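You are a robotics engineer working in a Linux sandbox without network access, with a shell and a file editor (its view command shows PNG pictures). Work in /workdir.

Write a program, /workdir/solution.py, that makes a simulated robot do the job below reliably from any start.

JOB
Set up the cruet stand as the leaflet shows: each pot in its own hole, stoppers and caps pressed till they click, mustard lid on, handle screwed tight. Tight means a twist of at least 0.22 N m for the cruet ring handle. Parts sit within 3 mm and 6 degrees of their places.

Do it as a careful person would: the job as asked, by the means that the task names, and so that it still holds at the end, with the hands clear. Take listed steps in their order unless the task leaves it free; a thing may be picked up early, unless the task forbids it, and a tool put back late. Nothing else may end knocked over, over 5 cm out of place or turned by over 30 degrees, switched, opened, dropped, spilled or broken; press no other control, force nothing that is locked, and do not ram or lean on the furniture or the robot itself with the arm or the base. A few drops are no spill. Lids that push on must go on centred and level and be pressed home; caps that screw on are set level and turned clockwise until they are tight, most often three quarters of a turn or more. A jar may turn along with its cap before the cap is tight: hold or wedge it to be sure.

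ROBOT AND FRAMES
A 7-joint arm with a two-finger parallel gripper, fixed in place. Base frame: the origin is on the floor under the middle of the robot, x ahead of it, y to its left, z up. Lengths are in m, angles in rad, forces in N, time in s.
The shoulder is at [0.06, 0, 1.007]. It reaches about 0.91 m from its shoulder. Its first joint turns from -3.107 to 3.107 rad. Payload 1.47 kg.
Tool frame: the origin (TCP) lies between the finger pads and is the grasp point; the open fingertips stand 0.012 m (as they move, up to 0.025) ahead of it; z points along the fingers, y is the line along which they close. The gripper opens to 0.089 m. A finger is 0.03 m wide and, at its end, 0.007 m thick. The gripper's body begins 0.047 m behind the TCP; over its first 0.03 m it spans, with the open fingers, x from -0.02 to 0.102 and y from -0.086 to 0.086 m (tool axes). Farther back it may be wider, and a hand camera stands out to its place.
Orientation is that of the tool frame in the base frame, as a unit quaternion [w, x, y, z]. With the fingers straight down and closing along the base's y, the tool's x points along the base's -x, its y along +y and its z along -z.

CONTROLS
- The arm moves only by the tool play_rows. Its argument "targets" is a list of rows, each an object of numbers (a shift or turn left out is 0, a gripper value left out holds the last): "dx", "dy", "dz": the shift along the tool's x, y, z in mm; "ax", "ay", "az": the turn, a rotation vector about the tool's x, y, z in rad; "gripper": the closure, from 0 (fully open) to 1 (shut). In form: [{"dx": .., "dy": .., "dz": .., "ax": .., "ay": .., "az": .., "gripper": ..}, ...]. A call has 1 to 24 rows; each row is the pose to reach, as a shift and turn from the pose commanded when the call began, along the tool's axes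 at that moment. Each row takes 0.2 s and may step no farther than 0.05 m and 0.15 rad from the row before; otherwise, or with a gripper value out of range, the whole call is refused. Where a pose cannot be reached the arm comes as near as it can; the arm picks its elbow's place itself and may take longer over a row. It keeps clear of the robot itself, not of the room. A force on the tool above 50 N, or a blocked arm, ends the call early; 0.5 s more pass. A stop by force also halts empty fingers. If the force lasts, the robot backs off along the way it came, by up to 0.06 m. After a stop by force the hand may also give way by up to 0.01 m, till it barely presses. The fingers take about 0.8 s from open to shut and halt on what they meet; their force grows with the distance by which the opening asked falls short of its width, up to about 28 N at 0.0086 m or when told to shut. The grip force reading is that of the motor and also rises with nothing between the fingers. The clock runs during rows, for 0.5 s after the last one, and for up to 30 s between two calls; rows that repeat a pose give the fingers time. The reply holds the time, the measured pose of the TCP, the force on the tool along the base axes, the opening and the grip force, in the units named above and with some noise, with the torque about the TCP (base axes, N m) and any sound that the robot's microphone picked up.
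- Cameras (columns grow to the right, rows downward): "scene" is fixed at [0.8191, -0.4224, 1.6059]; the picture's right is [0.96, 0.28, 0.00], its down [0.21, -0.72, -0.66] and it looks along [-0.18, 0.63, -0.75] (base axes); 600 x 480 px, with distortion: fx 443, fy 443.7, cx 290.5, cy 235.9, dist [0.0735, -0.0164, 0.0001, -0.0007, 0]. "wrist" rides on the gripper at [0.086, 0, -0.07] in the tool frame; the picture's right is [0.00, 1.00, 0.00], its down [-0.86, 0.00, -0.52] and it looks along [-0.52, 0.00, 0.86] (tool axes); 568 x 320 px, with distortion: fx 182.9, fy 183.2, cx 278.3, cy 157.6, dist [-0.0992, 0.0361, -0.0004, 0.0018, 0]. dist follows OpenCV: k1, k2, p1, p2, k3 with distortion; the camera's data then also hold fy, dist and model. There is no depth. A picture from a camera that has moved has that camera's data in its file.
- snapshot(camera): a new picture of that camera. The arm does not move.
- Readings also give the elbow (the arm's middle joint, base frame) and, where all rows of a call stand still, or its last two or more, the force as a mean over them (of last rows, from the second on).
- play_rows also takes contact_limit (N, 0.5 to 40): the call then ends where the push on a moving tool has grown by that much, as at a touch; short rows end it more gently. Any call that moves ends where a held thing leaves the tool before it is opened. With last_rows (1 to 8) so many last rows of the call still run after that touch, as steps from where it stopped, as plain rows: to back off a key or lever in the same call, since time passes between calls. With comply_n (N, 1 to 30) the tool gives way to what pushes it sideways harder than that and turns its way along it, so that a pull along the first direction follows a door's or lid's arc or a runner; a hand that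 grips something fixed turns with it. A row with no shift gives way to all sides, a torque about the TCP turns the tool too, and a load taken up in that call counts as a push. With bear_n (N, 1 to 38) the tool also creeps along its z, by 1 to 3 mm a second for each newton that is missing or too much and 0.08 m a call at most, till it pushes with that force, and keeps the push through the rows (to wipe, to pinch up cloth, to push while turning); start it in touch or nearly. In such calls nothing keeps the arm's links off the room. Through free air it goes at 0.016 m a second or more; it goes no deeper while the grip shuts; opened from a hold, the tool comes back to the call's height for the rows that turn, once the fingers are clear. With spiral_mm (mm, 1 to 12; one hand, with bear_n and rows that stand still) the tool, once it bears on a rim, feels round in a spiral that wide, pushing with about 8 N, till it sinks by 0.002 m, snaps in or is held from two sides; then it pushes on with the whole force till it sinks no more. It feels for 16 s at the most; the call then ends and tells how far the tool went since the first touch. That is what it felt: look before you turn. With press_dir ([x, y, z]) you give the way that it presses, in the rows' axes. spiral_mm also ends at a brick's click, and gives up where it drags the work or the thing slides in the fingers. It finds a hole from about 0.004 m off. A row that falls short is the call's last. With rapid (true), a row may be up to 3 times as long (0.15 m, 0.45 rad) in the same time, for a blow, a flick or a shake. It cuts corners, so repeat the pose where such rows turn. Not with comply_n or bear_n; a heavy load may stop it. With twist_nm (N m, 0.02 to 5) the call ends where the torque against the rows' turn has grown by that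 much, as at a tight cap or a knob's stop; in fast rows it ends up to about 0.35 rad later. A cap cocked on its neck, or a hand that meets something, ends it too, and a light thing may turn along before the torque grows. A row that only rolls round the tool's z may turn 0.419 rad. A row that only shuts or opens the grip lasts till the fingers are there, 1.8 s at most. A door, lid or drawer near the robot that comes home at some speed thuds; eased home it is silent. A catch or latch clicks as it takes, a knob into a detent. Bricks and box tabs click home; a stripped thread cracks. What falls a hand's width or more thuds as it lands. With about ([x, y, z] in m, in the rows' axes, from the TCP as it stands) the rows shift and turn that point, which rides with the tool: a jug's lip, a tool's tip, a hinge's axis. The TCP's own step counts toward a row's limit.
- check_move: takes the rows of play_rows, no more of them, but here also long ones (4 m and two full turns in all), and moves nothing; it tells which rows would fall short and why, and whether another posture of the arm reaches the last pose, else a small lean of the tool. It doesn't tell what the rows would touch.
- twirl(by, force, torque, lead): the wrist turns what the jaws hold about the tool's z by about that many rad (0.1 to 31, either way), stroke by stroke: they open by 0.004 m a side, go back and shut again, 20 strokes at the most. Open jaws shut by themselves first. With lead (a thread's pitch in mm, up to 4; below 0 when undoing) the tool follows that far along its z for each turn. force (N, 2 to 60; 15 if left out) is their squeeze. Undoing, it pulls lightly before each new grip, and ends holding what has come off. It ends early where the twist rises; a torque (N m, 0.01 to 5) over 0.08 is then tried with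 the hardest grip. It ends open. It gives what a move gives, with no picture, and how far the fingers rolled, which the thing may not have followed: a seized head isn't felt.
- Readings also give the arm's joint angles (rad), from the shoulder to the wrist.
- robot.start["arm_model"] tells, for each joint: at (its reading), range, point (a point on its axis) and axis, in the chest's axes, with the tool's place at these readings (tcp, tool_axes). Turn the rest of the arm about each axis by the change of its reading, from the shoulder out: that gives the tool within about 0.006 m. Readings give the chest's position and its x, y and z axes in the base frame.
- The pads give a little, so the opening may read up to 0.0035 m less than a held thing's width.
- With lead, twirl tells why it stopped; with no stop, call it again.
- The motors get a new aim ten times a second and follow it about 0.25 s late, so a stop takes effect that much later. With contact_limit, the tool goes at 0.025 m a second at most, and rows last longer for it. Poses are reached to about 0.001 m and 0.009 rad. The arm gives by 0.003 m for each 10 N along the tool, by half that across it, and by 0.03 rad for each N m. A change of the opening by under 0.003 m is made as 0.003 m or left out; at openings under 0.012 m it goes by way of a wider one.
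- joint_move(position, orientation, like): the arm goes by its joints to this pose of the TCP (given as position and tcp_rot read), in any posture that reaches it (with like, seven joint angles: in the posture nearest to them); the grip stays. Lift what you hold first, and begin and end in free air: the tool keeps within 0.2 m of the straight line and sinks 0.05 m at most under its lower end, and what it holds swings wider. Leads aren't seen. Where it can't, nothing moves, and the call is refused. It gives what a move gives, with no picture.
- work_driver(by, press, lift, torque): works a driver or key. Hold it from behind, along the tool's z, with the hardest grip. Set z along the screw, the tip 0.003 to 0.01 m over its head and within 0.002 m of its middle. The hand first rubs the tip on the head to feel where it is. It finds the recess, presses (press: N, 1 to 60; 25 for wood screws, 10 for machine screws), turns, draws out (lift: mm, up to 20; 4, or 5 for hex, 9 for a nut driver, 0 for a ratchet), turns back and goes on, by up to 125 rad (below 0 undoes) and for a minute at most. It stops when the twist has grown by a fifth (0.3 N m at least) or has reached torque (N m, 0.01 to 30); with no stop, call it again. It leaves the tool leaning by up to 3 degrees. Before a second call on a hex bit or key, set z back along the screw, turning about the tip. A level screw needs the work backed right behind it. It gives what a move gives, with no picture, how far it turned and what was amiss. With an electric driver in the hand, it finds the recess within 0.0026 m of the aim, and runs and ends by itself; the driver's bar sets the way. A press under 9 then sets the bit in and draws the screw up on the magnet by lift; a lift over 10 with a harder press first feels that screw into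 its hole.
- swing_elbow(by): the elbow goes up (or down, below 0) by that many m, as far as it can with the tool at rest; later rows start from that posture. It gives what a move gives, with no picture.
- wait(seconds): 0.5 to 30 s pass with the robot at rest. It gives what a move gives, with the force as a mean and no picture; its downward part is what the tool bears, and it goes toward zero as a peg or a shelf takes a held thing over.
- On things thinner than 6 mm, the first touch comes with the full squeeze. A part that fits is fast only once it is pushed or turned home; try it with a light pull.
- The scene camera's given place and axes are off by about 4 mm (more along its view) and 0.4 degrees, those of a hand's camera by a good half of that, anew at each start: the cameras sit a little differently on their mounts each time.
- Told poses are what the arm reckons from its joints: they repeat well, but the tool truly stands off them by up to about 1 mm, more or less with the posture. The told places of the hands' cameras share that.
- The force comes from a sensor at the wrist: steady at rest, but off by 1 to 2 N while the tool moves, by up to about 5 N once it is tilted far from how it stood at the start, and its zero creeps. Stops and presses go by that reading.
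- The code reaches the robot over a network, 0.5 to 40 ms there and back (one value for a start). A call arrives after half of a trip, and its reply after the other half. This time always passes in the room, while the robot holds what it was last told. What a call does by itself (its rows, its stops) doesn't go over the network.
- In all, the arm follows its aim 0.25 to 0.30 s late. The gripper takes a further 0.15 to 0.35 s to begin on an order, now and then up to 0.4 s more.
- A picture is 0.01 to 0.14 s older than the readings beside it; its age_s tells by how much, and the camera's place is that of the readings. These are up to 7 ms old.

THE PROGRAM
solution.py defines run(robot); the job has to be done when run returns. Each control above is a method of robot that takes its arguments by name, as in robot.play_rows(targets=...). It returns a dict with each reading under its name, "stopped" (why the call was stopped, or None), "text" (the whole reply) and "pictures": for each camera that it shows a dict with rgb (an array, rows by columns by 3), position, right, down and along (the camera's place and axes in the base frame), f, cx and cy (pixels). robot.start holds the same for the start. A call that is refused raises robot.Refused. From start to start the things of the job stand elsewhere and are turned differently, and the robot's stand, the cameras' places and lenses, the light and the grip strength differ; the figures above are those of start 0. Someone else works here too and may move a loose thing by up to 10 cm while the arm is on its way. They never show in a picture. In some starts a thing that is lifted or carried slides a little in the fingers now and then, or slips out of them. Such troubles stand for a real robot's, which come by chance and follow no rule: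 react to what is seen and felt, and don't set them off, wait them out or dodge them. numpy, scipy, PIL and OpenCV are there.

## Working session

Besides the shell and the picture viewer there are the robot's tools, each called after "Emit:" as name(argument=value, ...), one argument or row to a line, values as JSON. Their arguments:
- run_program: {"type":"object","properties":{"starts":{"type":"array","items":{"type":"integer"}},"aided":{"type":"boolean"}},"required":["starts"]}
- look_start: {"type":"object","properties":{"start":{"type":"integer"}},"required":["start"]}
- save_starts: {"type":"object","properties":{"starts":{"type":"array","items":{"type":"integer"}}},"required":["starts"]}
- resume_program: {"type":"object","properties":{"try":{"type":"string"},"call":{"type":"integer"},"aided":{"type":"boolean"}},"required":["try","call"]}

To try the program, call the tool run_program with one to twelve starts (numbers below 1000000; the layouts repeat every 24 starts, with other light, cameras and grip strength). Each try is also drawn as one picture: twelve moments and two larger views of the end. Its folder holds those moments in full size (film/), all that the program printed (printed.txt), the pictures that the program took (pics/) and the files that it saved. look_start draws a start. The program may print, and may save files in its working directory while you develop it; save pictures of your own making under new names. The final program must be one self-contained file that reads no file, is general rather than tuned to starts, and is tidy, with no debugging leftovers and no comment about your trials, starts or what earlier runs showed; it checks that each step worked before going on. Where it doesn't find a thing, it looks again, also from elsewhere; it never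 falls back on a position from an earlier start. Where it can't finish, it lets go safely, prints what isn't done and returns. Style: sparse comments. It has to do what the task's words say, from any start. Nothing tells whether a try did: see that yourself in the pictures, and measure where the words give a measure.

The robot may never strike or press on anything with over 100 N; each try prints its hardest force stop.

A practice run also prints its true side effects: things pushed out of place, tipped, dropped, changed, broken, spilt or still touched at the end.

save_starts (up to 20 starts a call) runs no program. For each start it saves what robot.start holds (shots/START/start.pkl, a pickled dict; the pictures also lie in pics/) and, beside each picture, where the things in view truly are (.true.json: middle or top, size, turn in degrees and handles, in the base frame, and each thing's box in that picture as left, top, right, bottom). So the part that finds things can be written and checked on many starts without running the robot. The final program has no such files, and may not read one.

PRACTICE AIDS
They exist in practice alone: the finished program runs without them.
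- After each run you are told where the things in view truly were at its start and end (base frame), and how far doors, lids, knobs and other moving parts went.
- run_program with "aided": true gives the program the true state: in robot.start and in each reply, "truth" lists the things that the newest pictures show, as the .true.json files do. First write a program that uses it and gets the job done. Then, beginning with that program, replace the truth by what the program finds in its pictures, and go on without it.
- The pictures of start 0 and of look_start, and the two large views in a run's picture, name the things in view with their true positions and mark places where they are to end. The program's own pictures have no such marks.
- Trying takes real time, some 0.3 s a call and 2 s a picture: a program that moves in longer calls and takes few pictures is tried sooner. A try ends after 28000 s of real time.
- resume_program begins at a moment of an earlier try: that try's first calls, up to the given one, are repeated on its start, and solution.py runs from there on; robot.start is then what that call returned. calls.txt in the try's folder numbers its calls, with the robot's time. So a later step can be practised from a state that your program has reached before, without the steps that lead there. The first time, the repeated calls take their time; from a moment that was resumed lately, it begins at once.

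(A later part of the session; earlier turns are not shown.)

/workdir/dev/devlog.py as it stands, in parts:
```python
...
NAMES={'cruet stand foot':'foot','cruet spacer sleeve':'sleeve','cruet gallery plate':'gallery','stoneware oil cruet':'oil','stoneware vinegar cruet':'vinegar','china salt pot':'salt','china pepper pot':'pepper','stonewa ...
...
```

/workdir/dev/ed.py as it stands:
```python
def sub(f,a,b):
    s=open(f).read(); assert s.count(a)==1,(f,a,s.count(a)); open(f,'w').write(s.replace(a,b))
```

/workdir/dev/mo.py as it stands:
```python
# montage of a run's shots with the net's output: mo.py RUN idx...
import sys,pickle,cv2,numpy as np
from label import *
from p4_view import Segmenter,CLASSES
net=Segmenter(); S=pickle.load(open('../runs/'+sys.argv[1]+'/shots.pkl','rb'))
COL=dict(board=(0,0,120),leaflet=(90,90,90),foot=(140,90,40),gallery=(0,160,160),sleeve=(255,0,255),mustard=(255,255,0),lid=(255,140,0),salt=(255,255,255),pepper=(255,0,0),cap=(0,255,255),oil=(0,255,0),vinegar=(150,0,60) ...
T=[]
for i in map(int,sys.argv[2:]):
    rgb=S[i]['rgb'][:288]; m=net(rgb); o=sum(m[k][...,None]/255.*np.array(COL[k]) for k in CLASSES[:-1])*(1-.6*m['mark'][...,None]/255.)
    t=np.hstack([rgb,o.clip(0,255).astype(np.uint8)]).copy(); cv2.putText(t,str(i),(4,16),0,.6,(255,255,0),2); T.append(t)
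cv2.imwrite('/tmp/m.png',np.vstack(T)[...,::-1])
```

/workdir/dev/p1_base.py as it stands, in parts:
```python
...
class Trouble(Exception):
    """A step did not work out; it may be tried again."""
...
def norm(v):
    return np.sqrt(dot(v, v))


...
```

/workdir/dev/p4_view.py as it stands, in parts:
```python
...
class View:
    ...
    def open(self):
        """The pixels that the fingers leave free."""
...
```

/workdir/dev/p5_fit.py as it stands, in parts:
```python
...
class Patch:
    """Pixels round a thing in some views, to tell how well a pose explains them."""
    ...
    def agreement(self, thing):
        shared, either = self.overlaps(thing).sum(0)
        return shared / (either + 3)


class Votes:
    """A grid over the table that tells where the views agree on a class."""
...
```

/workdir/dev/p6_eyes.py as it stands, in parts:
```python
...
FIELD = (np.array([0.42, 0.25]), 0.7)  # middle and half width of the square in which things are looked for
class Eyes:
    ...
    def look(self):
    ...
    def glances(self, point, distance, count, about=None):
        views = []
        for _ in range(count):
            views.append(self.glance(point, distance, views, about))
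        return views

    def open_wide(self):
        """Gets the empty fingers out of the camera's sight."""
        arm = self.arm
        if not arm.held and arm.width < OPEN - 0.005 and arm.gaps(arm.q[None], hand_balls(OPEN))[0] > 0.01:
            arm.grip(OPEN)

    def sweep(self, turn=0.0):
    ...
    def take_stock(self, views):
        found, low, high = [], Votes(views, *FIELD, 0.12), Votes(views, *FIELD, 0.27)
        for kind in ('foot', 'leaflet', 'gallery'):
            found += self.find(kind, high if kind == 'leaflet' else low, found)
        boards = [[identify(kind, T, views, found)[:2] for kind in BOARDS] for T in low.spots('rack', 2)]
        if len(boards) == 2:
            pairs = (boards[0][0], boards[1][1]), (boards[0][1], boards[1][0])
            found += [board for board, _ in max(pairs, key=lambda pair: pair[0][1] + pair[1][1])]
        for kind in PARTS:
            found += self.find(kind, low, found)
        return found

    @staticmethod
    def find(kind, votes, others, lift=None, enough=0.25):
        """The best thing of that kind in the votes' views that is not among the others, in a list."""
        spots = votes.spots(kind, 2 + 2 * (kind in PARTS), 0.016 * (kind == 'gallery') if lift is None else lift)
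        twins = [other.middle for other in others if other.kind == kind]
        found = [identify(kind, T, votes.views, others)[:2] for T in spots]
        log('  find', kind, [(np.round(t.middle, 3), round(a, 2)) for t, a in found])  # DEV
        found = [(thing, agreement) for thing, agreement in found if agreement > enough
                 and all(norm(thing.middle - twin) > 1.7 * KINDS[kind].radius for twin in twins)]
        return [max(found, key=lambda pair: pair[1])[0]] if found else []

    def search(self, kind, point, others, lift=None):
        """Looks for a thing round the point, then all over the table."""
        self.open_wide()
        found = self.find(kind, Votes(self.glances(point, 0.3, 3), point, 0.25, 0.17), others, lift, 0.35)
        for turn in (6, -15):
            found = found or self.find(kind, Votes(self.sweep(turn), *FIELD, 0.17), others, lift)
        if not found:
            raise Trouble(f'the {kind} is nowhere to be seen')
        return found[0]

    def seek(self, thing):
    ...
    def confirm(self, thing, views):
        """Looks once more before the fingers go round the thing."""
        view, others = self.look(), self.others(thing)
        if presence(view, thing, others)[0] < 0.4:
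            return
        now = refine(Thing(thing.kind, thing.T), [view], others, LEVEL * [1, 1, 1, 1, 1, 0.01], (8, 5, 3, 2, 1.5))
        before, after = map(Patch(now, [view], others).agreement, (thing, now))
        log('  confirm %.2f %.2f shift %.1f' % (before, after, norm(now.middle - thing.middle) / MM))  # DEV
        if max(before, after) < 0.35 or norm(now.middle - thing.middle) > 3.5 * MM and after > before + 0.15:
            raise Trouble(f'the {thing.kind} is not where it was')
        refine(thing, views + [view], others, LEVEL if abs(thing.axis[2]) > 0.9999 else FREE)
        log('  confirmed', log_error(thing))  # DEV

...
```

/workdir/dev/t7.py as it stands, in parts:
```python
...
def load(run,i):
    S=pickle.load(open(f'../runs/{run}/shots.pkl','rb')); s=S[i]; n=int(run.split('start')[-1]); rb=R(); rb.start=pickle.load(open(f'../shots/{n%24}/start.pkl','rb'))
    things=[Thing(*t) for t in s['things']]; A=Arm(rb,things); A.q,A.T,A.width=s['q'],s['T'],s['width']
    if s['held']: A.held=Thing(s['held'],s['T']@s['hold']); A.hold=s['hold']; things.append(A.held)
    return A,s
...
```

```bash
cd /workdir/dev; export OPENBLAS_NUM_THREADS=1; nohup python3 mk3.py ../nets/n10.pkl 1 ../runs/030_start36{0,1,2,3,4,5} > /tmp/l1.txt 2>&1 & cd /workdir/dev; export OPENBLAS_NUM_THREADS=1; python3 mo.py 030_start360 82 84 85 86; cp /tmp/m.png /tmp/m1.png; python3 mo.py 030_start371 72 73 74; cp /tmp/m.png /tmp/m2.png; sed -n '716,$p' ../runs/030_start360/log.txt | grep -v "joint_move {\|play_rows\|picture\|inspect" | cut -c1-150 | head -120
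```

```text
TROUBLE the cap is not where it was 
  examine cap 0.91 lead 0.22 [0.86 0.91] ERR [ -75.1 -120.8  -77.7] tilt 180/0
  off seat [  35.878 -188.183  -77.785] tilt 180 False False
  plan cap direct inf best 12.9 staged
  grasp lean -120 tilt 60 hold [-0.371 -0.    16.765] opening 54 away [-0. -0.  1.] j7 2.7
  confirm 0.65 0.68 shift 2.8
  confirmed ERR [ -75.4 -120.9  -77.6] tilt 180/0
  hold [-0.387  0.    16.658] lean -120.3
  in hand firm 0.37 [-0.8 -0.  -0.6] -0.2 slid 0.38 [-5.5  0.   3.2] -0.0 prior ERR [-1.1 -2.9  0.9] tilt 180/180
  set down lean -120 tilt 30 hold [-0.387  0.    16.658] opening 55 away [-0. -0.  1.] j7 0.6
  examine cap 0.91 lead 0.20 [0.88 0.9 ] ERR [ 0.2 -1.9  1.8] tilt 180/180
  off seat [  18.263 -156.306  -76.249] tilt 180 False False
  plan cap direct inf best 12.6 staged
  grasp lean -120 tilt 60 hold [-0.371 -0.    16.765] opening 54 away [-0.  0.  1.] j7 -2.9
  confirm 0.75 0.79 shift 3.0
  confirmed ERR [ 0.3 -2.   1.9] tilt 180/180
  hold [-0.441  0.    16.546] lean -120.0
  in hand firm 0.60 [-1.3  0.1 -1. ] -0.3 slid 0.62 [-5.5  0.2  3. ] -0.2 prior ERR [ 1.7 -2.2  1.8] tilt 180/180
  set down lean -120 tilt 30 hold [-0.441  0.    16.546] opening 55 away [0. 0. 1.] j7 0.6
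SEEK cap
  find cap [(array([0.626, 0.149, 0.831]), np.float64(0.89)), (array([0.525, 0.069, 0.749]), np.float64(0.79))]
  examine cap 0.90 lead 0.31 [0.89 0.88] ERR [-0.5 -1.7 -0. ] tilt 180/180
  off seat [   8.571 -150.028  -78.083] tilt 180 False False
  plan cap direct inf best 13.4 staged
  grasp lean -120 tilt 60 hold [-0.371 -0.    18.765] opening 54 away [-0. -0.  1.] j7 -2.6
  confirm 0.71 0.81 shift 3.6
  confirmed ERR [-0.1 -1.8  0.1] tilt 180/180
  hold [-1.328  0.    19.411] lean -119.8
  in hand firm 0.12 [-0.6  0.  -0.6] -0.4 slid 0.12 [-7.7  0.   4.4] -0.0 prior ERR [ 1.1 -0.5 -0.5] tilt 180/179
  set down lean -120 tilt 30 hold [-1.328  0.    19.411] opening 55 away [0. 0. 1.] j7 0.6
   REFUSED joint_move it found no way there; nothing moved
  examine cap 0.90 lead 0.19 [0.86 0.89] ERR [ 0.7 -0.7  1.8] tilt 180/180
  off seat [  14.734 -161.043  -76.199] tilt 180 False False
  plan cap direct inf best 12.6 staged
  grasp lean -120 tilt 60 hold [-0.371 -0.    16.765] opening 54 away [-0. -0.  1.] j7 -2.6
  confirm 0.76 0.83 shift 2.6
  confirmed ERR [ 1.1 -0.7  2.2] tilt 180/180
  hold [ 0.103  0.    17.021] lean -120.1
  in hand firm 0.69 [-0.4  0.  -0.2] -0.1 slid 0.71 [-4.7  0.   2.8] -0.0 prior ERR [ 1.3 -1.   2.6] tilt 180/180
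  set down lean -120 tilt 30 hold [-0.268  0.022 16.805] opening 55 away [0. 0. 1.] j7 0.6
   REFUSED joint_move it found no way there; nothing moved
  examine cap 0.92 lead 0.25 [0.9  0.91] ERR [ 0.3 -1.5  1.3] tilt 180/180
  off seat [  16.31  -155.835  -76.761] tilt 180 False False
  plan cap direct inf best 12.7 staged
  grasp lean -120 tilt 60 hold [-0.371 -0.    16.765] opening 54 away [-0. -0.  1.] j7 -2.6
  confirm 0.79 0.86 shift 2.3
  confirmed ERR [ 0.6 -1.7  1.5] tilt 180/180
  hold [ 0.628  0.    16.818] lean -120.0
  in hand firm 0.75 [-0.4  0.1 -0.1] 0.1 slid 0.76 [-2.2  0.2  1.3] 0.0 prior ERR [ 2.1 -1.7  1.8] tilt 180/180
  set down lean -120 tilt 30 hold [ 0.195  0.078 16.687] opening 55 away [-0. -0.  1.] j7 0.6
   REFUSED joint_move it found no way there; nothing moved
SEEK cap
  find cap [(array([0.626, 0.15 , 0.83 ]), np.float64(0.91)), (array([0.527, 0.074, 0.749]), np.float64(0.51))]
  examine cap 0.90 lead 0.29 [0.89 0.86] ERR [-0.9 -1.3  0.2] tilt 180/180
  off seat [  11.079 -145.671  -77.825] tilt 180 False False
  plan cap direct inf best 12.9 staged
  grasp lean -120 tilt 60 hold [-0.371 -0.    16.765] opening 54 away [-0. -0.  1.] j7 -2.6
  confirm 0.75 0.86 shift 3.1
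  confirmed ERR [-0.5 -1.3  0.3] tilt 180/180
  hold [-0.216  0.    16.613] lean -120.0
  in hand firm 0.16 [-0.3  0.  -0.3] -0.2 slid 0.17 [-4.5  0.   2.6] 0.0 prior ERR [1.6 0.8 0.5] tilt 180/179
  set down lean -120 tilt 30 hold [-0.216  0.    16.613] opening 55 away [0. 0. 1.] j7 0.6
   REFUSED joint_move it found no way there; nothing moved
  examine cap 0.91 lead 0.23 [0.89 0.9 ] ERR [  7.9 -10.  -48.4] tilt 180/179
  off seat [  17.969 -155.375  -76.472] tilt 180 False False
  plan cap direct inf best 12.6 staged
  grasp lean -120 tilt 60 hold [-0.371 -0.    16.765] opening 54 away [-0. -0.  1.] j7 -2.6
  confirm 0.79 0.87 shift 2.3
  confirmed ERR [  8.3  -9.9 -48.2] tilt 180/179
  hold [ 0.19   0.    17.083] lean -120.0
  in hand firm 0.61 [-0.5  0.1 -0.4] -0.2 slid 0.61 [-2.9  0.1  1.6] -0.0 prior ERR [ 1.5 -0.8  1.7] tilt 180/180
  set down lean -120 tilt 30 hold [ 0.19   0.    17.083] opening 55 away [0. 0. 1.] j7 0.6
   REFUSED joint_move it found no way there; nothing moved
TROUBLE the cap on the salt does not stay in place 
SEEK cap
  find cap [(array([0.626, 0.15 , 0.828]), np.float64(0.9)), (array([0.533, 0.067, 0.749]), np.float64(0.77))]
  examine cap 0.91 lead 0.26 [0.88 0.88] ERR [ 0.3 -0.6  0.8] tilt 180/180
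  off seat [  18.337 -153.     -77.243] tilt 180 False False
  plan cap direct inf best 12.8 staged
  grasp lean -120 tilt 60 hold [-0.371 -0.    16.765] opening 54 away [-0. -0.  1.] j7 -2.6
  confirm 0.75 0.85 shift 2.4
  confirmed ERR [ 0.5 -0.5  0.8] tilt 180/180
  hold [ 0.008  0.    16.543] lean -120.0
  in hand firm 0.27 [-0.6  0.1 -0.7] -0.5 slid 0.28 [-4.8  0.1  2.7] -0.1 prior ERR [1.1 0.1 1.1] tilt 180/180
  set down lean -120 tilt 30 hold [ 0.008  0.    16.543] opening 55 away [-0. -0.  1.] j7 0.6
   REFUSED joint_move it found no way there; nothing moved
TROUBLE the cap slipped out 
SEEK cap
  find cap [(array([0.626, 0.151, 0.831]), np.float64(0.88)), (array([0.644, 0.2  , 0.796]), np.float64(0.08)), (array([0.652, 0.251, 0.765]), np.floa
SEEK cap
  find cap [(array([0.626, 0.151, 0.827]), np.float64(0.91)), (array([0.626, 0.151, 0.827]), np.float64(0.9))]
  find cap [(array([0.626, 0.153, 0.828]), np.float64(0.72)), (array([0.67 , 0.119, 0.775]), np.float64(0.25)), (array([0.652, 0.185, 0.79 ]), np.floa
SEEK cap
  find cap [(array([0.626, 0.151, 0.829]), np.float64(0.87)), (array([0.624, 0.124, 0.804]), np.float64(0.22)), (array([0.586, 0.178, 0.91 ]), np.floa
  find cap [(array([0.624, 0.152, 0.832]), np.float64(0.76)), (array([0.661, 0.123, 0.771]), np.float64(0.32)), (array([0.657, 0.204, 0.791]), np.floa
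SEEK cap
  find cap [(array([0.627, 0.151, 0.828]), np.float64(0.89))]
  find cap [(array([0.625, 0.153, 0.83 ]), np.float64(0.76)), (array([0.664, 0.123, 0.761]), np.float64(0.3)), (array([0.652, 0.189, 0.781]), np.float
SEEK cap
  find cap [(array([0.627, 0.151, 0.828]), np.float64(0.88))]
  find cap [(array([0.625, 0.153, 0.829]), np.float64(0.73)), (array([0.675, 0.119, 0.778]), np.float64(0.17)), (array([0.602, 0.166, 0.853]), np.floa
SEEK cap
  find cap [(array([0.626, 0.15 , 0.829]), np.float64(0.89))]
  find cap [(array([0.625, 0.154, 0.829]), np.float64(0.73)), (array([0.672, 0.118, 0.777]), np.float64(0.23)), (array([0.659, 0.201, 0.771]), np.floa
TROUBLE the cap cannot be made out 
  stand gallery 0.94 0.94 shift 0.5 ERR [ 0.2 -0.3  0. ] tilt 0/0 yaw -0.1
========= the cap on the salt
  examine cap 0.60 lead 0.02 [0.47 0.75] ERR [-7.4  8.3 10.4] tilt 151/0
SEEK cap
  find cap [(array([0.626, 0.151, 0.829]), np.float64(0.89))]
  find cap [(array([0.625, 0.154, 0.828]), np.float64(0.75)), (array([0.663, 0.115, 0.764]), np.float64(0.27)), (array([0.602, 0.166, 0.854]), np.floa
SEEK cap
  find cap [(array([0.627, 0.151, 0.83 ]), np.float64(0.86))]
  find cap [(array([0.624, 0.153, 0.831]), np.float64(0.77)), (array([0.664, 0.126, 0.76 ]), np.float64(0.3)), (array([0.659, 0.206, 0.77 ]), np.float
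  examine cap 0.34 lead 0.03 [0.74 0.29] ERR [  2.6   8.2 -21.9] tilt 180/0
SEEK cap
  find cap [(array([0.626, 0.151, 0.828]), np.float64(0.86)), (array([0.609, 0.109, 0.765]), np.float64(0.34))]
  find cap [(array([0.625, 0.153, 0.831]), np.float64(0.77)), (array([0.665, 0.115, 0.765]), np.float64(0.28)), (array([0.6  , 0.165, 0.851]), np.floa
TROUBLE the cap cannot be made out 
SEEK cap
```

View /tmp/m1.png

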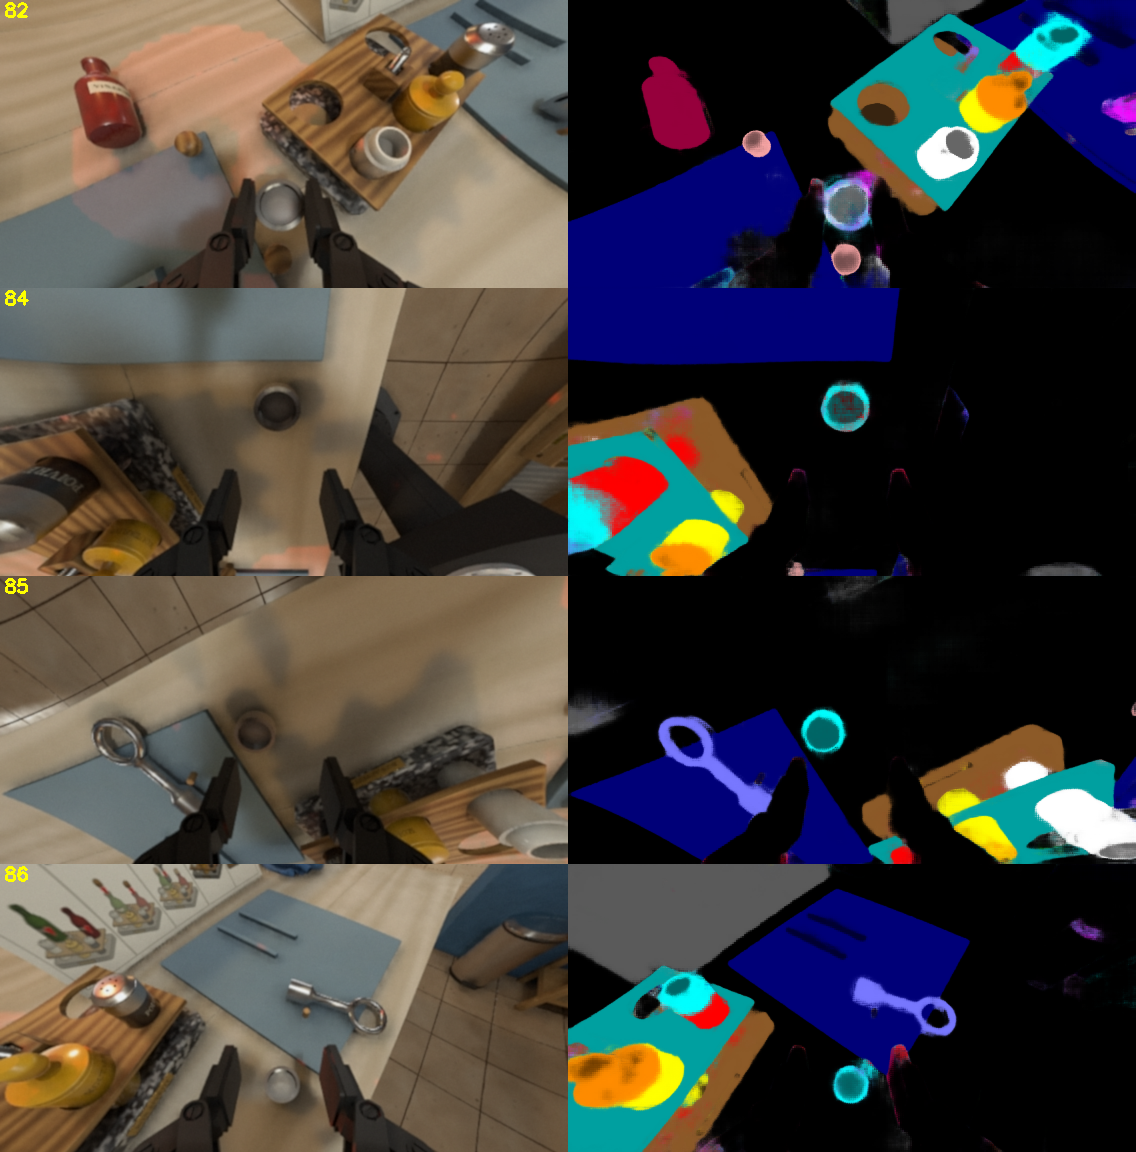

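View /tmp/m2.png

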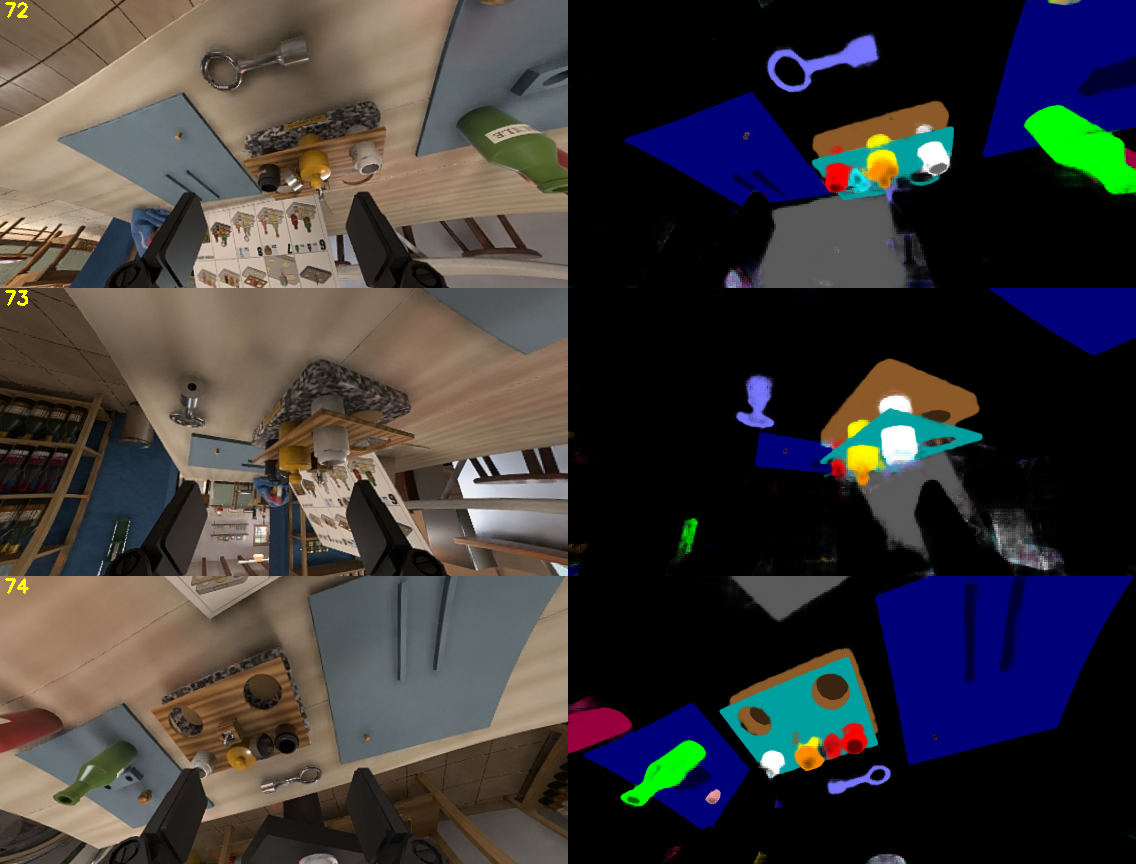

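```bash
cd /workdir/dev; export OPENBLAS_NUM_THREADS=1; python3 - <<'EOF'
import glob,pickle,collections,numpy as np
from devlog import NAMES
C=collections.defaultdict(lambda:collections.defaultdict(set))
for f in sorted(glob.glob('../runs/0[23]*/fitted.pkl')):
    for e in pickle.load(open(f,'rb'))['I']:
        t=e['t']
        if e['k'] in('cap','lid','stopper','sleeve','mustard','handle') and t['tilt']>35 and t['centre'][2]<.785: C[e['k']][int(round(t['tilt']/5)*5)].add(f.split('/')[2][1:].replace('_start',':'))
for k in C:
    print(k,{t:(len(v),sorted(v)[:4] if k=='cap' else '') for t,v in sorted(C[k].items())})
EOF
grep -h -A40 "upset cap 90" ../runs/026_*/log.txt | grep "upset\|set down\|grasp" | head -40; grep -n "DROP cap" -A150 ../runs/030_start368/log.txt | grep -v "joint_move {\|play_rows\|picture\|inspect" | cut -c1-150 | head -40
```

```text
handle {90: (28, ''), 95: (33, ''), 100: (10, '')}
stopper {90: (24, ''), 175: (1, ''), 180: (14, '')}
mustard {90: (14, ''), 180: (4, '')}
sleeve {90: (17, ''), 180: (5, '')}
lid {90: (7, ''), 125: (1, '')}
cap {100: (1, ['26:289']), 150: (1, ['26:290']), 160: (2, ['26:294', '26:299']), 180: (7, ['26:289', '26:291', '26:292', '26:293'])}
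========= upset cap 90
========= upset cap 90
  grasp lean 60 tilt 60 hold [-17.629  -0.     25.265] opening 54 away [-0.  0.  1.] j7 -0.1
  set down lean 60 tilt 30 hold [-17.141   0.077  26.652] opening 55 away [-0.  0.  1.] j7 0.0
========= upset cap 90
  grasp lean 80 tilt 59 hold [-18.401  -0.     18.644] opening 54 away [-0. -0.  1.] j7 2.7
  set down lean 80 tilt 18 hold [-18.945  -0.043  18.802] opening 55 away [ 0.2 -0.1  1. ] j7 2.4
========= upset cap 90
  grasp lean -40 tilt 29 hold [10.178  0.    26.994] opening 54 away [0.  0.1 1. ] j7 1.0
  set down lean -40 tilt 50 hold [10.51   0.    26.651] opening 55 away [-0.  0.  1.] j7 2.2
========= upset cap 90
  grasp lean 70 tilt 50 hold [-18.108  -0.     19.738] opening 54 away [-0.  0.  1.] j7 -2.7
  set down lean 70 tilt 20 hold [-17.939  -0.064  19.723] opening 55 away [ 0. -0.  1.] j7 -0.0
========= upset sleeve 90
599:DROP cap [0.283 0.393 0.829]
601-    . 372 544.5 wait {'seconds': 0.5} [0.2857, 0.3945, 0.8486] [-0.1, 0.1, -0.1] 0.0461
603-TROUBLE the cap slipped out 
606-SEEK cap
614-  find cap [(array([0.475, 0.29 , 0.834]), np.float64(0.78)), (array([0.218, 0.379, 0.763]), np.float64(0.62)), (array([0.499, 0.299, 0.821]), np.
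619-  examine cap 0.61 lead 0.11 [0.64 0.58] ERR [-0.5  0.4 -1.8] tilt 90/95
620-  off seat [-185.225  -15.138  -63.809] tilt 90 False False
621-  plan cap direct 8.7 best 8.2 staged
622-  grasp lean 70 tilt 20 hold [-18.108  -0.     22.238] opening 54 away [-0. -0.  1.] j7 0.8
627-  confirm 0.74 0.80 shift 2.5
628-  confirmed ERR [-0.5  0.6 -0.5] tilt 91/95
635-  hold [-18.173   0.     22.917] lean 70.1
637-  in hand firm 0.88 [0.1 0.  0.1] 0.4 slid 0.88 [0.1 0.1 0.2] 0.1 prior ERR [-2.3  0.6 -1.1] tilt 91/95
639-  set down lean 70 tilt 70 hold [-18.134   0.042  22.95 ] opening 55 away [-0. -0.  1.] j7 2.5
642-   REFUSED joint_move it found no way there; nothing moved
656-  examine cap 0.93 lead 0.24 [0.92 0.89] ERR [-1.1  0.4  0.3] tilt 0/0
657-  off seat [-308.824  121.837  -69.775] tilt 0 False False
658-  plan cap direct 2.4 best 2.4 
659-  grasp lean 0 tilt 0 hold [ 6.     0.    28.515] opening 54 away [ 0. -0.  1.] j7 0.8
663-  confirm 0.86 0.87 shift 0.9
664-  confirmed ERR [-1.1  0.7 -0.2] tilt 0/0
671-  hold [ 5.902  0.    28.395] lean -0.0
673-TROUBLE the cap slipped out 
676-SEEK cap
684-  find cap [(array([0.086, 0.524, 0.756]), np.float64(0.87))]
689-  examine cap 0.91 lead 0.27 [0.88 0.88] ERR [-0.8 -0.1 -0.6] tilt 0/0
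690-  off seat [-316.514  129.329  -70.59 ] tilt 0 False False
691-  plan cap direct 2.6 best 2.6 
692-  grasp lean 0 tilt 0 hold [-6.    -0.    28.515] opening 54 away [-0.  0.  1.] j7 -2.1
696-  confirm 0.87 0.88 shift 1.2
697-  confirmed ERR [-0.6  0.  -0.4] tilt 0/0
704-  hold [-5.96   0.    28.572] lean 0.2
706-  in hand firm 0.86 [0.2 0.  0.4] -0.1 slid 0.86 [-0.   0.1  0.7] -0.0 prior ERR [-0.5  0.2 -0.4] tilt 0/0
708-  insert lean 0 tilt 0 hold [-5.784  0.037 28.947] opening 55 away [-0. -0.  1.] j7 -1.1
710-  in hand firm 0.92 [-0.1 -0.  -0. ] 0.3 slid 0.91 [-0.2 -0.1  0.1] 0.2 prior ERR [-0.4  0.1 -1.2] tilt 0/0
712-  stand gallery 0.92 0.92 shift 0.3 ERR [-0.1  0.7  0. ] tilt 0/0 yaw 0.2
713-  host moved [-0.207  0.817  0.082] ERR [-0.4  1.6  0.1] tilt 0/0
717-  in hand firm 0.91 [ 0.   0.  -0.1] -0.4 slid 0.91 [-0.1  0.1  0.1] -0.3 prior ERR [-0.8  0.2 -1.3] tilt 0/0
719-  stand gallery 0.92 0.92 shift 0.2 ERR [-0.   0.8  0. ] tilt 0/0 yaw 0.2
723-  hold [-5.819  0.041 28.838] lean -0.0
```

```bash
cd /workdir/dev; export OPENBLAS_NUM_THREADS=1; grep -n "DROP handle" -A90 ../runs/030_start363/log.txt | grep -v "joint_move {\|play_rows\|inspect" | cut -c1-170 | head -40; cat mp.py
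```

```text
900:DROP handle [0.34  0.196 0.916]
902-    . 573 777.5 wait {'seconds': 0.5} [0.3515, 0.2091, 0.9278] [-0.1, -0.1, 0.0] 0.0239
904-TROUBLE the handle slipped out 
907-SEEK handle
910-    . 579 picture #129
912-    . 581 picture #130
915-    . 584 picture #131
916-  find handle [(array([0.369, 0.202, 0.747]), np.float64(0.24))]
919-    . 587 picture #132
921-    . 589 picture #133
923-    . 591 picture #134
925-    . 593 picture #135
927-    . 595 picture #136
929-    . 597 picture #137
932-    . 600 picture #138
935-    . 603 picture #139
936-  find handle [(array([0.347, 0.234, 0.79 ]), np.float64(0.28))]
938-    . 605 picture #140
940-    . 607 picture #141
942-    . 609 picture #142
943-  examine handle 0.25 lead 0.12 [0.14 0.39] ERR [-29.1  40.8  61.2] tilt 139/95
946-    . 612 picture #143
947-SEEK handle
949-    . 614 picture #144
951-    . 616 picture #145
953-    . 618 picture #146
954-  find handle [(array([0.37 , 0.209, 0.767]), np.float64(0.31))]
957-    . 621 picture #147
959-    . 623 picture #148
961-    . 625 picture #149
963-    . 627 picture #150
965-    . 629 picture #151
967-    . 631 picture #152
970-    . 634 picture #153
973-    . 637 picture #154
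974-  find handle [(array([0.36 , 0.208, 0.783]), np.float64(0.21))]
977-    . 640 picture #155
979-    . 642 picture #156
981-    . 644 picture #157
983-    . 646 picture #158
# mp.py RUN idx...: pictures of a clean run with the net's output
from label import *
import sys,glob
net=Segmenter(); F=sorted(glob.glob(f'../runs/{sys.argv[1]}/pics/*wrist*.png')); T=[]; print(len(F))
for i in map(int,sys.argv[2:]):
    im=cv2.imread(F[i])[:ROWS,:,::-1].copy(); m=net(im); o=sum(m[c][...,None]/255*PAL[k+1] for k,c in enumerate(CLASSES[:-1]))*(1-m['mark'][...,None]/510)
    cv2.putText(im,F[i].split('/')[-1],(2,14),0,.5,(255,255,0),1); T.append(np.hstack([im,o.astype('B')]))
cv2.imwrite('/tmp/m.png',np.vstack(T)[...,::-1])
```

```bash
cd /workdir/dev; export OPENBLAS_NUM_THREADS=1; python3 mo.py 030_start363 129 131 141 142;  sed -n '985,1100p' ../runs/030_start363/log.txt | grep -v "joint_move {\|play_rows\|inspect" | cut -c1-170 | head -24
```

```text
    . 648 picture #159
    . 650 picture #160
    . 653 picture #161
    . 656 picture #162
  find handle [(array([0.36 , 0.2  , 0.767]), np.float64(0.22)), (array([0.373, 0.196, 0.75 ]), np.float64(0.37))]
    . 659 picture #163
    . 662 picture #164
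  examine handle 0.60 lead 0.37 [0.44 0.74] ERR [-0.3  0.3  1.7] tilt 95/95
    . 666 picture #165
  examine handle 0.76 lead 0.65 [0.76 0.72] ERR [ 0.1  1.3 -1.2] tilt 93/95
  off seat [ -27.109 -116.471 -134.753] tilt 93 False False
  plan handle direct inf best 20.0 staged
TROUBLE the handle cannot be gripped where it is 
    . 669 picture #166
    . 673 picture #167
  examine handle 0.71 lead 0.56 [0.73 0.68] ERR [-0.2  0.7  0.3] tilt 95/95
  off seat [ -27.429 -117.073 -133.304] tilt 95 False False
  plan handle direct inf best 20.0 staged
TROUBLE the handle cannot be gripped where it is 
    . 676 picture #168
    . 680 picture #169
  examine handle 0.70 lead 0.56 [0.64 0.76] ERR [0.8 2.6 0.8] tilt 95/95
  off seat [ -26.436 -115.16  -132.728] tilt 95 False False
  plan handle direct inf best 20.0 staged
```

View /tmp/m.png

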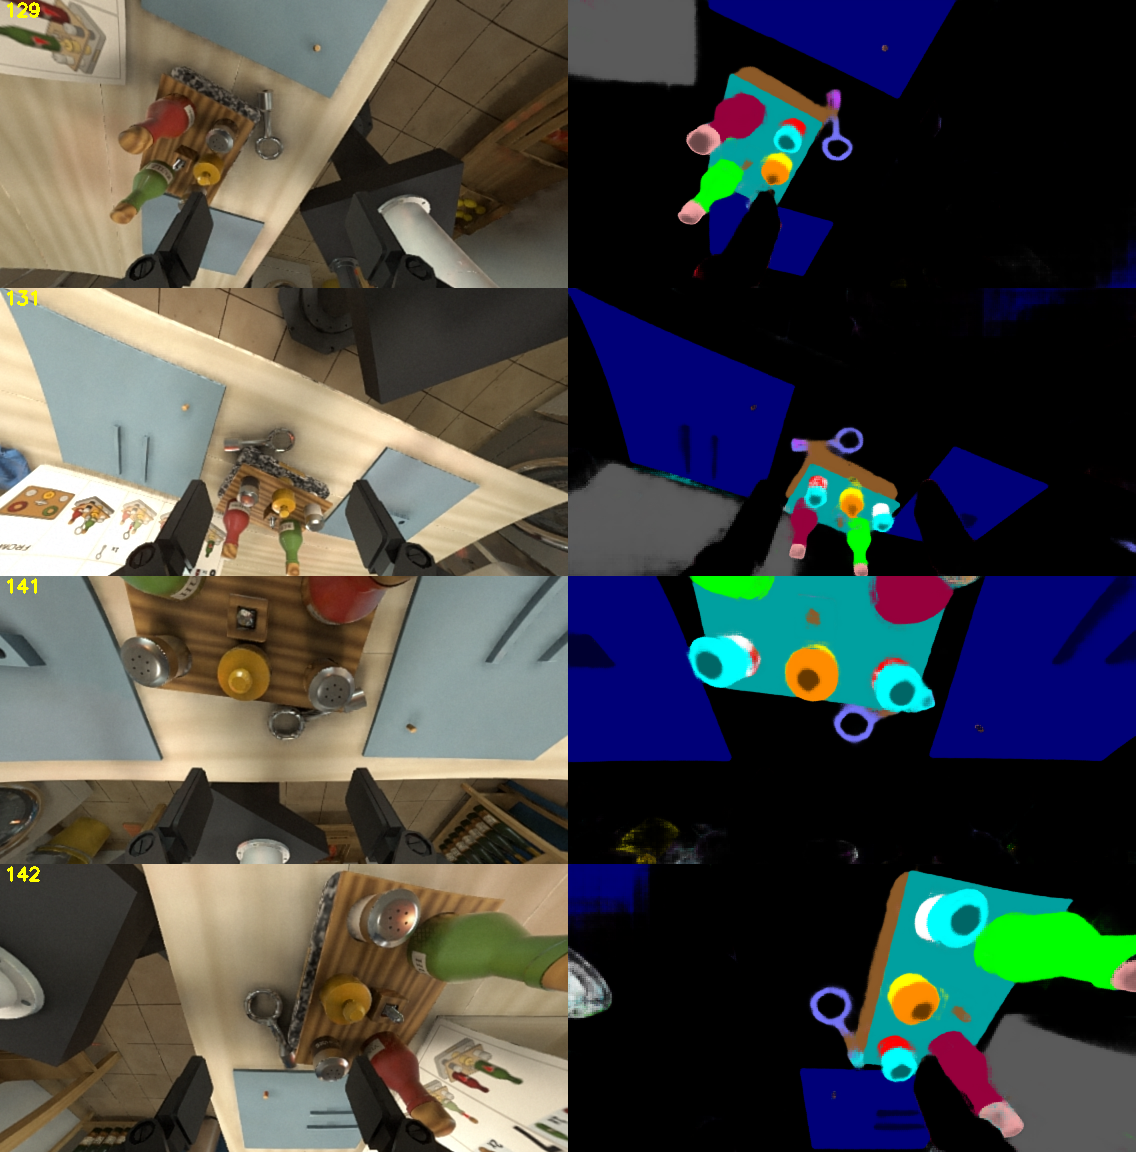

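```bash
cd /workdir/dev; export OPENBLAS_NUM_THREADS=1; cat /tmp/l1.txt | cut -c1-200; python3 - <<'EOF'
from ed import sub
# search
sub('p6_eyes.py','''        for kind in ('foot', 'leaflet', 'gallery'):
            found += self.find(kind, high if kind == 'leaflet' else low, found)
''','''        for kind in ('foot', 'leaflet', 'gallery'):
            found += self.find(kind, high if kind == 'leaflet' else low, found, 0.25)[:1]
''')
sub('p6_eyes.py','''            found += self.find(kind, low, found)
''','''            found += self.find(kind, low, found, 0.25)[:1]
''')
sub('p6_eyes.py','''    def find(kind, votes, others, lift=None, enough=0.25):
        """The best thing of that kind in the votes' views that is not among the others, in a list."""
''','''    def find(kind, votes, others, enough, lift=None):
        """What the votes' views show of that kind, besides the others; the best first."""
''')
sub('p6_eyes.py','''        found = [(thing, agreement) for thing, agreement in found if agreement > enough
                 and all(norm(thing.middle - twin) > 1.7 * KINDS[kind].radius for twin in twins)]
        return [max(found, key=lambda pair: pair[1])[0]] if found else []
''','''        return [thing for thing, agreement in sorted(found, key=lambda pair: -pair[1]) if agreement > enough
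                and all(norm(thing.middle - twin) > 1.7 * KINDS[kind].radius for twin in twins)]
''')
sub('p6_eyes.py','''        """Looks for a thing round the point, then all over the table."""
        self.open_wide()
        found = self.find(kind, Votes(self.glances(point, 0.3, 3), point, 0.25, 0.17), others, lift, 0.35)
        for turn in (6, -15):
            found = found or self.find(kind, Votes(self.sweep(turn), *FIELD, 0.17), others, lift)
        if not found:
            raise Trouble(f'the {kind} is nowhere to be seen')
        return found[0]
''','''        """Looks for a thing round the point, then all over the table; what is doubtful gets a closer look."""
        def around(centre, distance, enough):
            views = self.glances(np.r_[centre[:2], TABLE + 0.07], distance, 3)
            return self.find(kind, Votes(views, centre, distance, 0.17), others, enough, lift)

        self.open_wide()
        for turn in (None, 6, -15):
            views = self.glances(np.r_[point[:2], TABLE + 0.07], 0.26, 3) if turn is None else self.sweep(turn)
            votes = Votes(views, *((point, 0.25) if turn is None else FIELD), 0.17)
            for thing in self.find(kind, votes, others, 0.05, lift)[:2]:
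                if Patch(thing, views, others).agreement(thing) > 0.5:
                    return thing
                for closer in around(thing.middle, 0.1 + KINDS[kind].bound, 0.35):
                    return closer
        raise Trouble(f'the {kind} is nowhere to be seen')
''')
sub('p6_eyes.py','norm(now.middle - thing.middle) > 3.5 * MM and','norm(now.middle - thing.middle) > 6 * MM and')
EOF
```

```text
030_start360 297 [-1.6 -1.4  1.5] [-1.   6.5 -4.1] med 0.66 y0 -0.4 sd 0.8 sleeve/20 0.69 oil/90 0.90 vinegar/90 0.89 salt/90 0.83 cap/19 0.83 cap/95 0.00 NONE cap cap/95 0.00 cap/95 0.00
 140s
030_start361 147 [-2.2 -1.5  2.8] [-4.6  2.5 -0.2] med 0.52 y0 -0.1 sd 0.3 lid/31 0.83 vinegar/90 0.95 stopper/61 0.62
```

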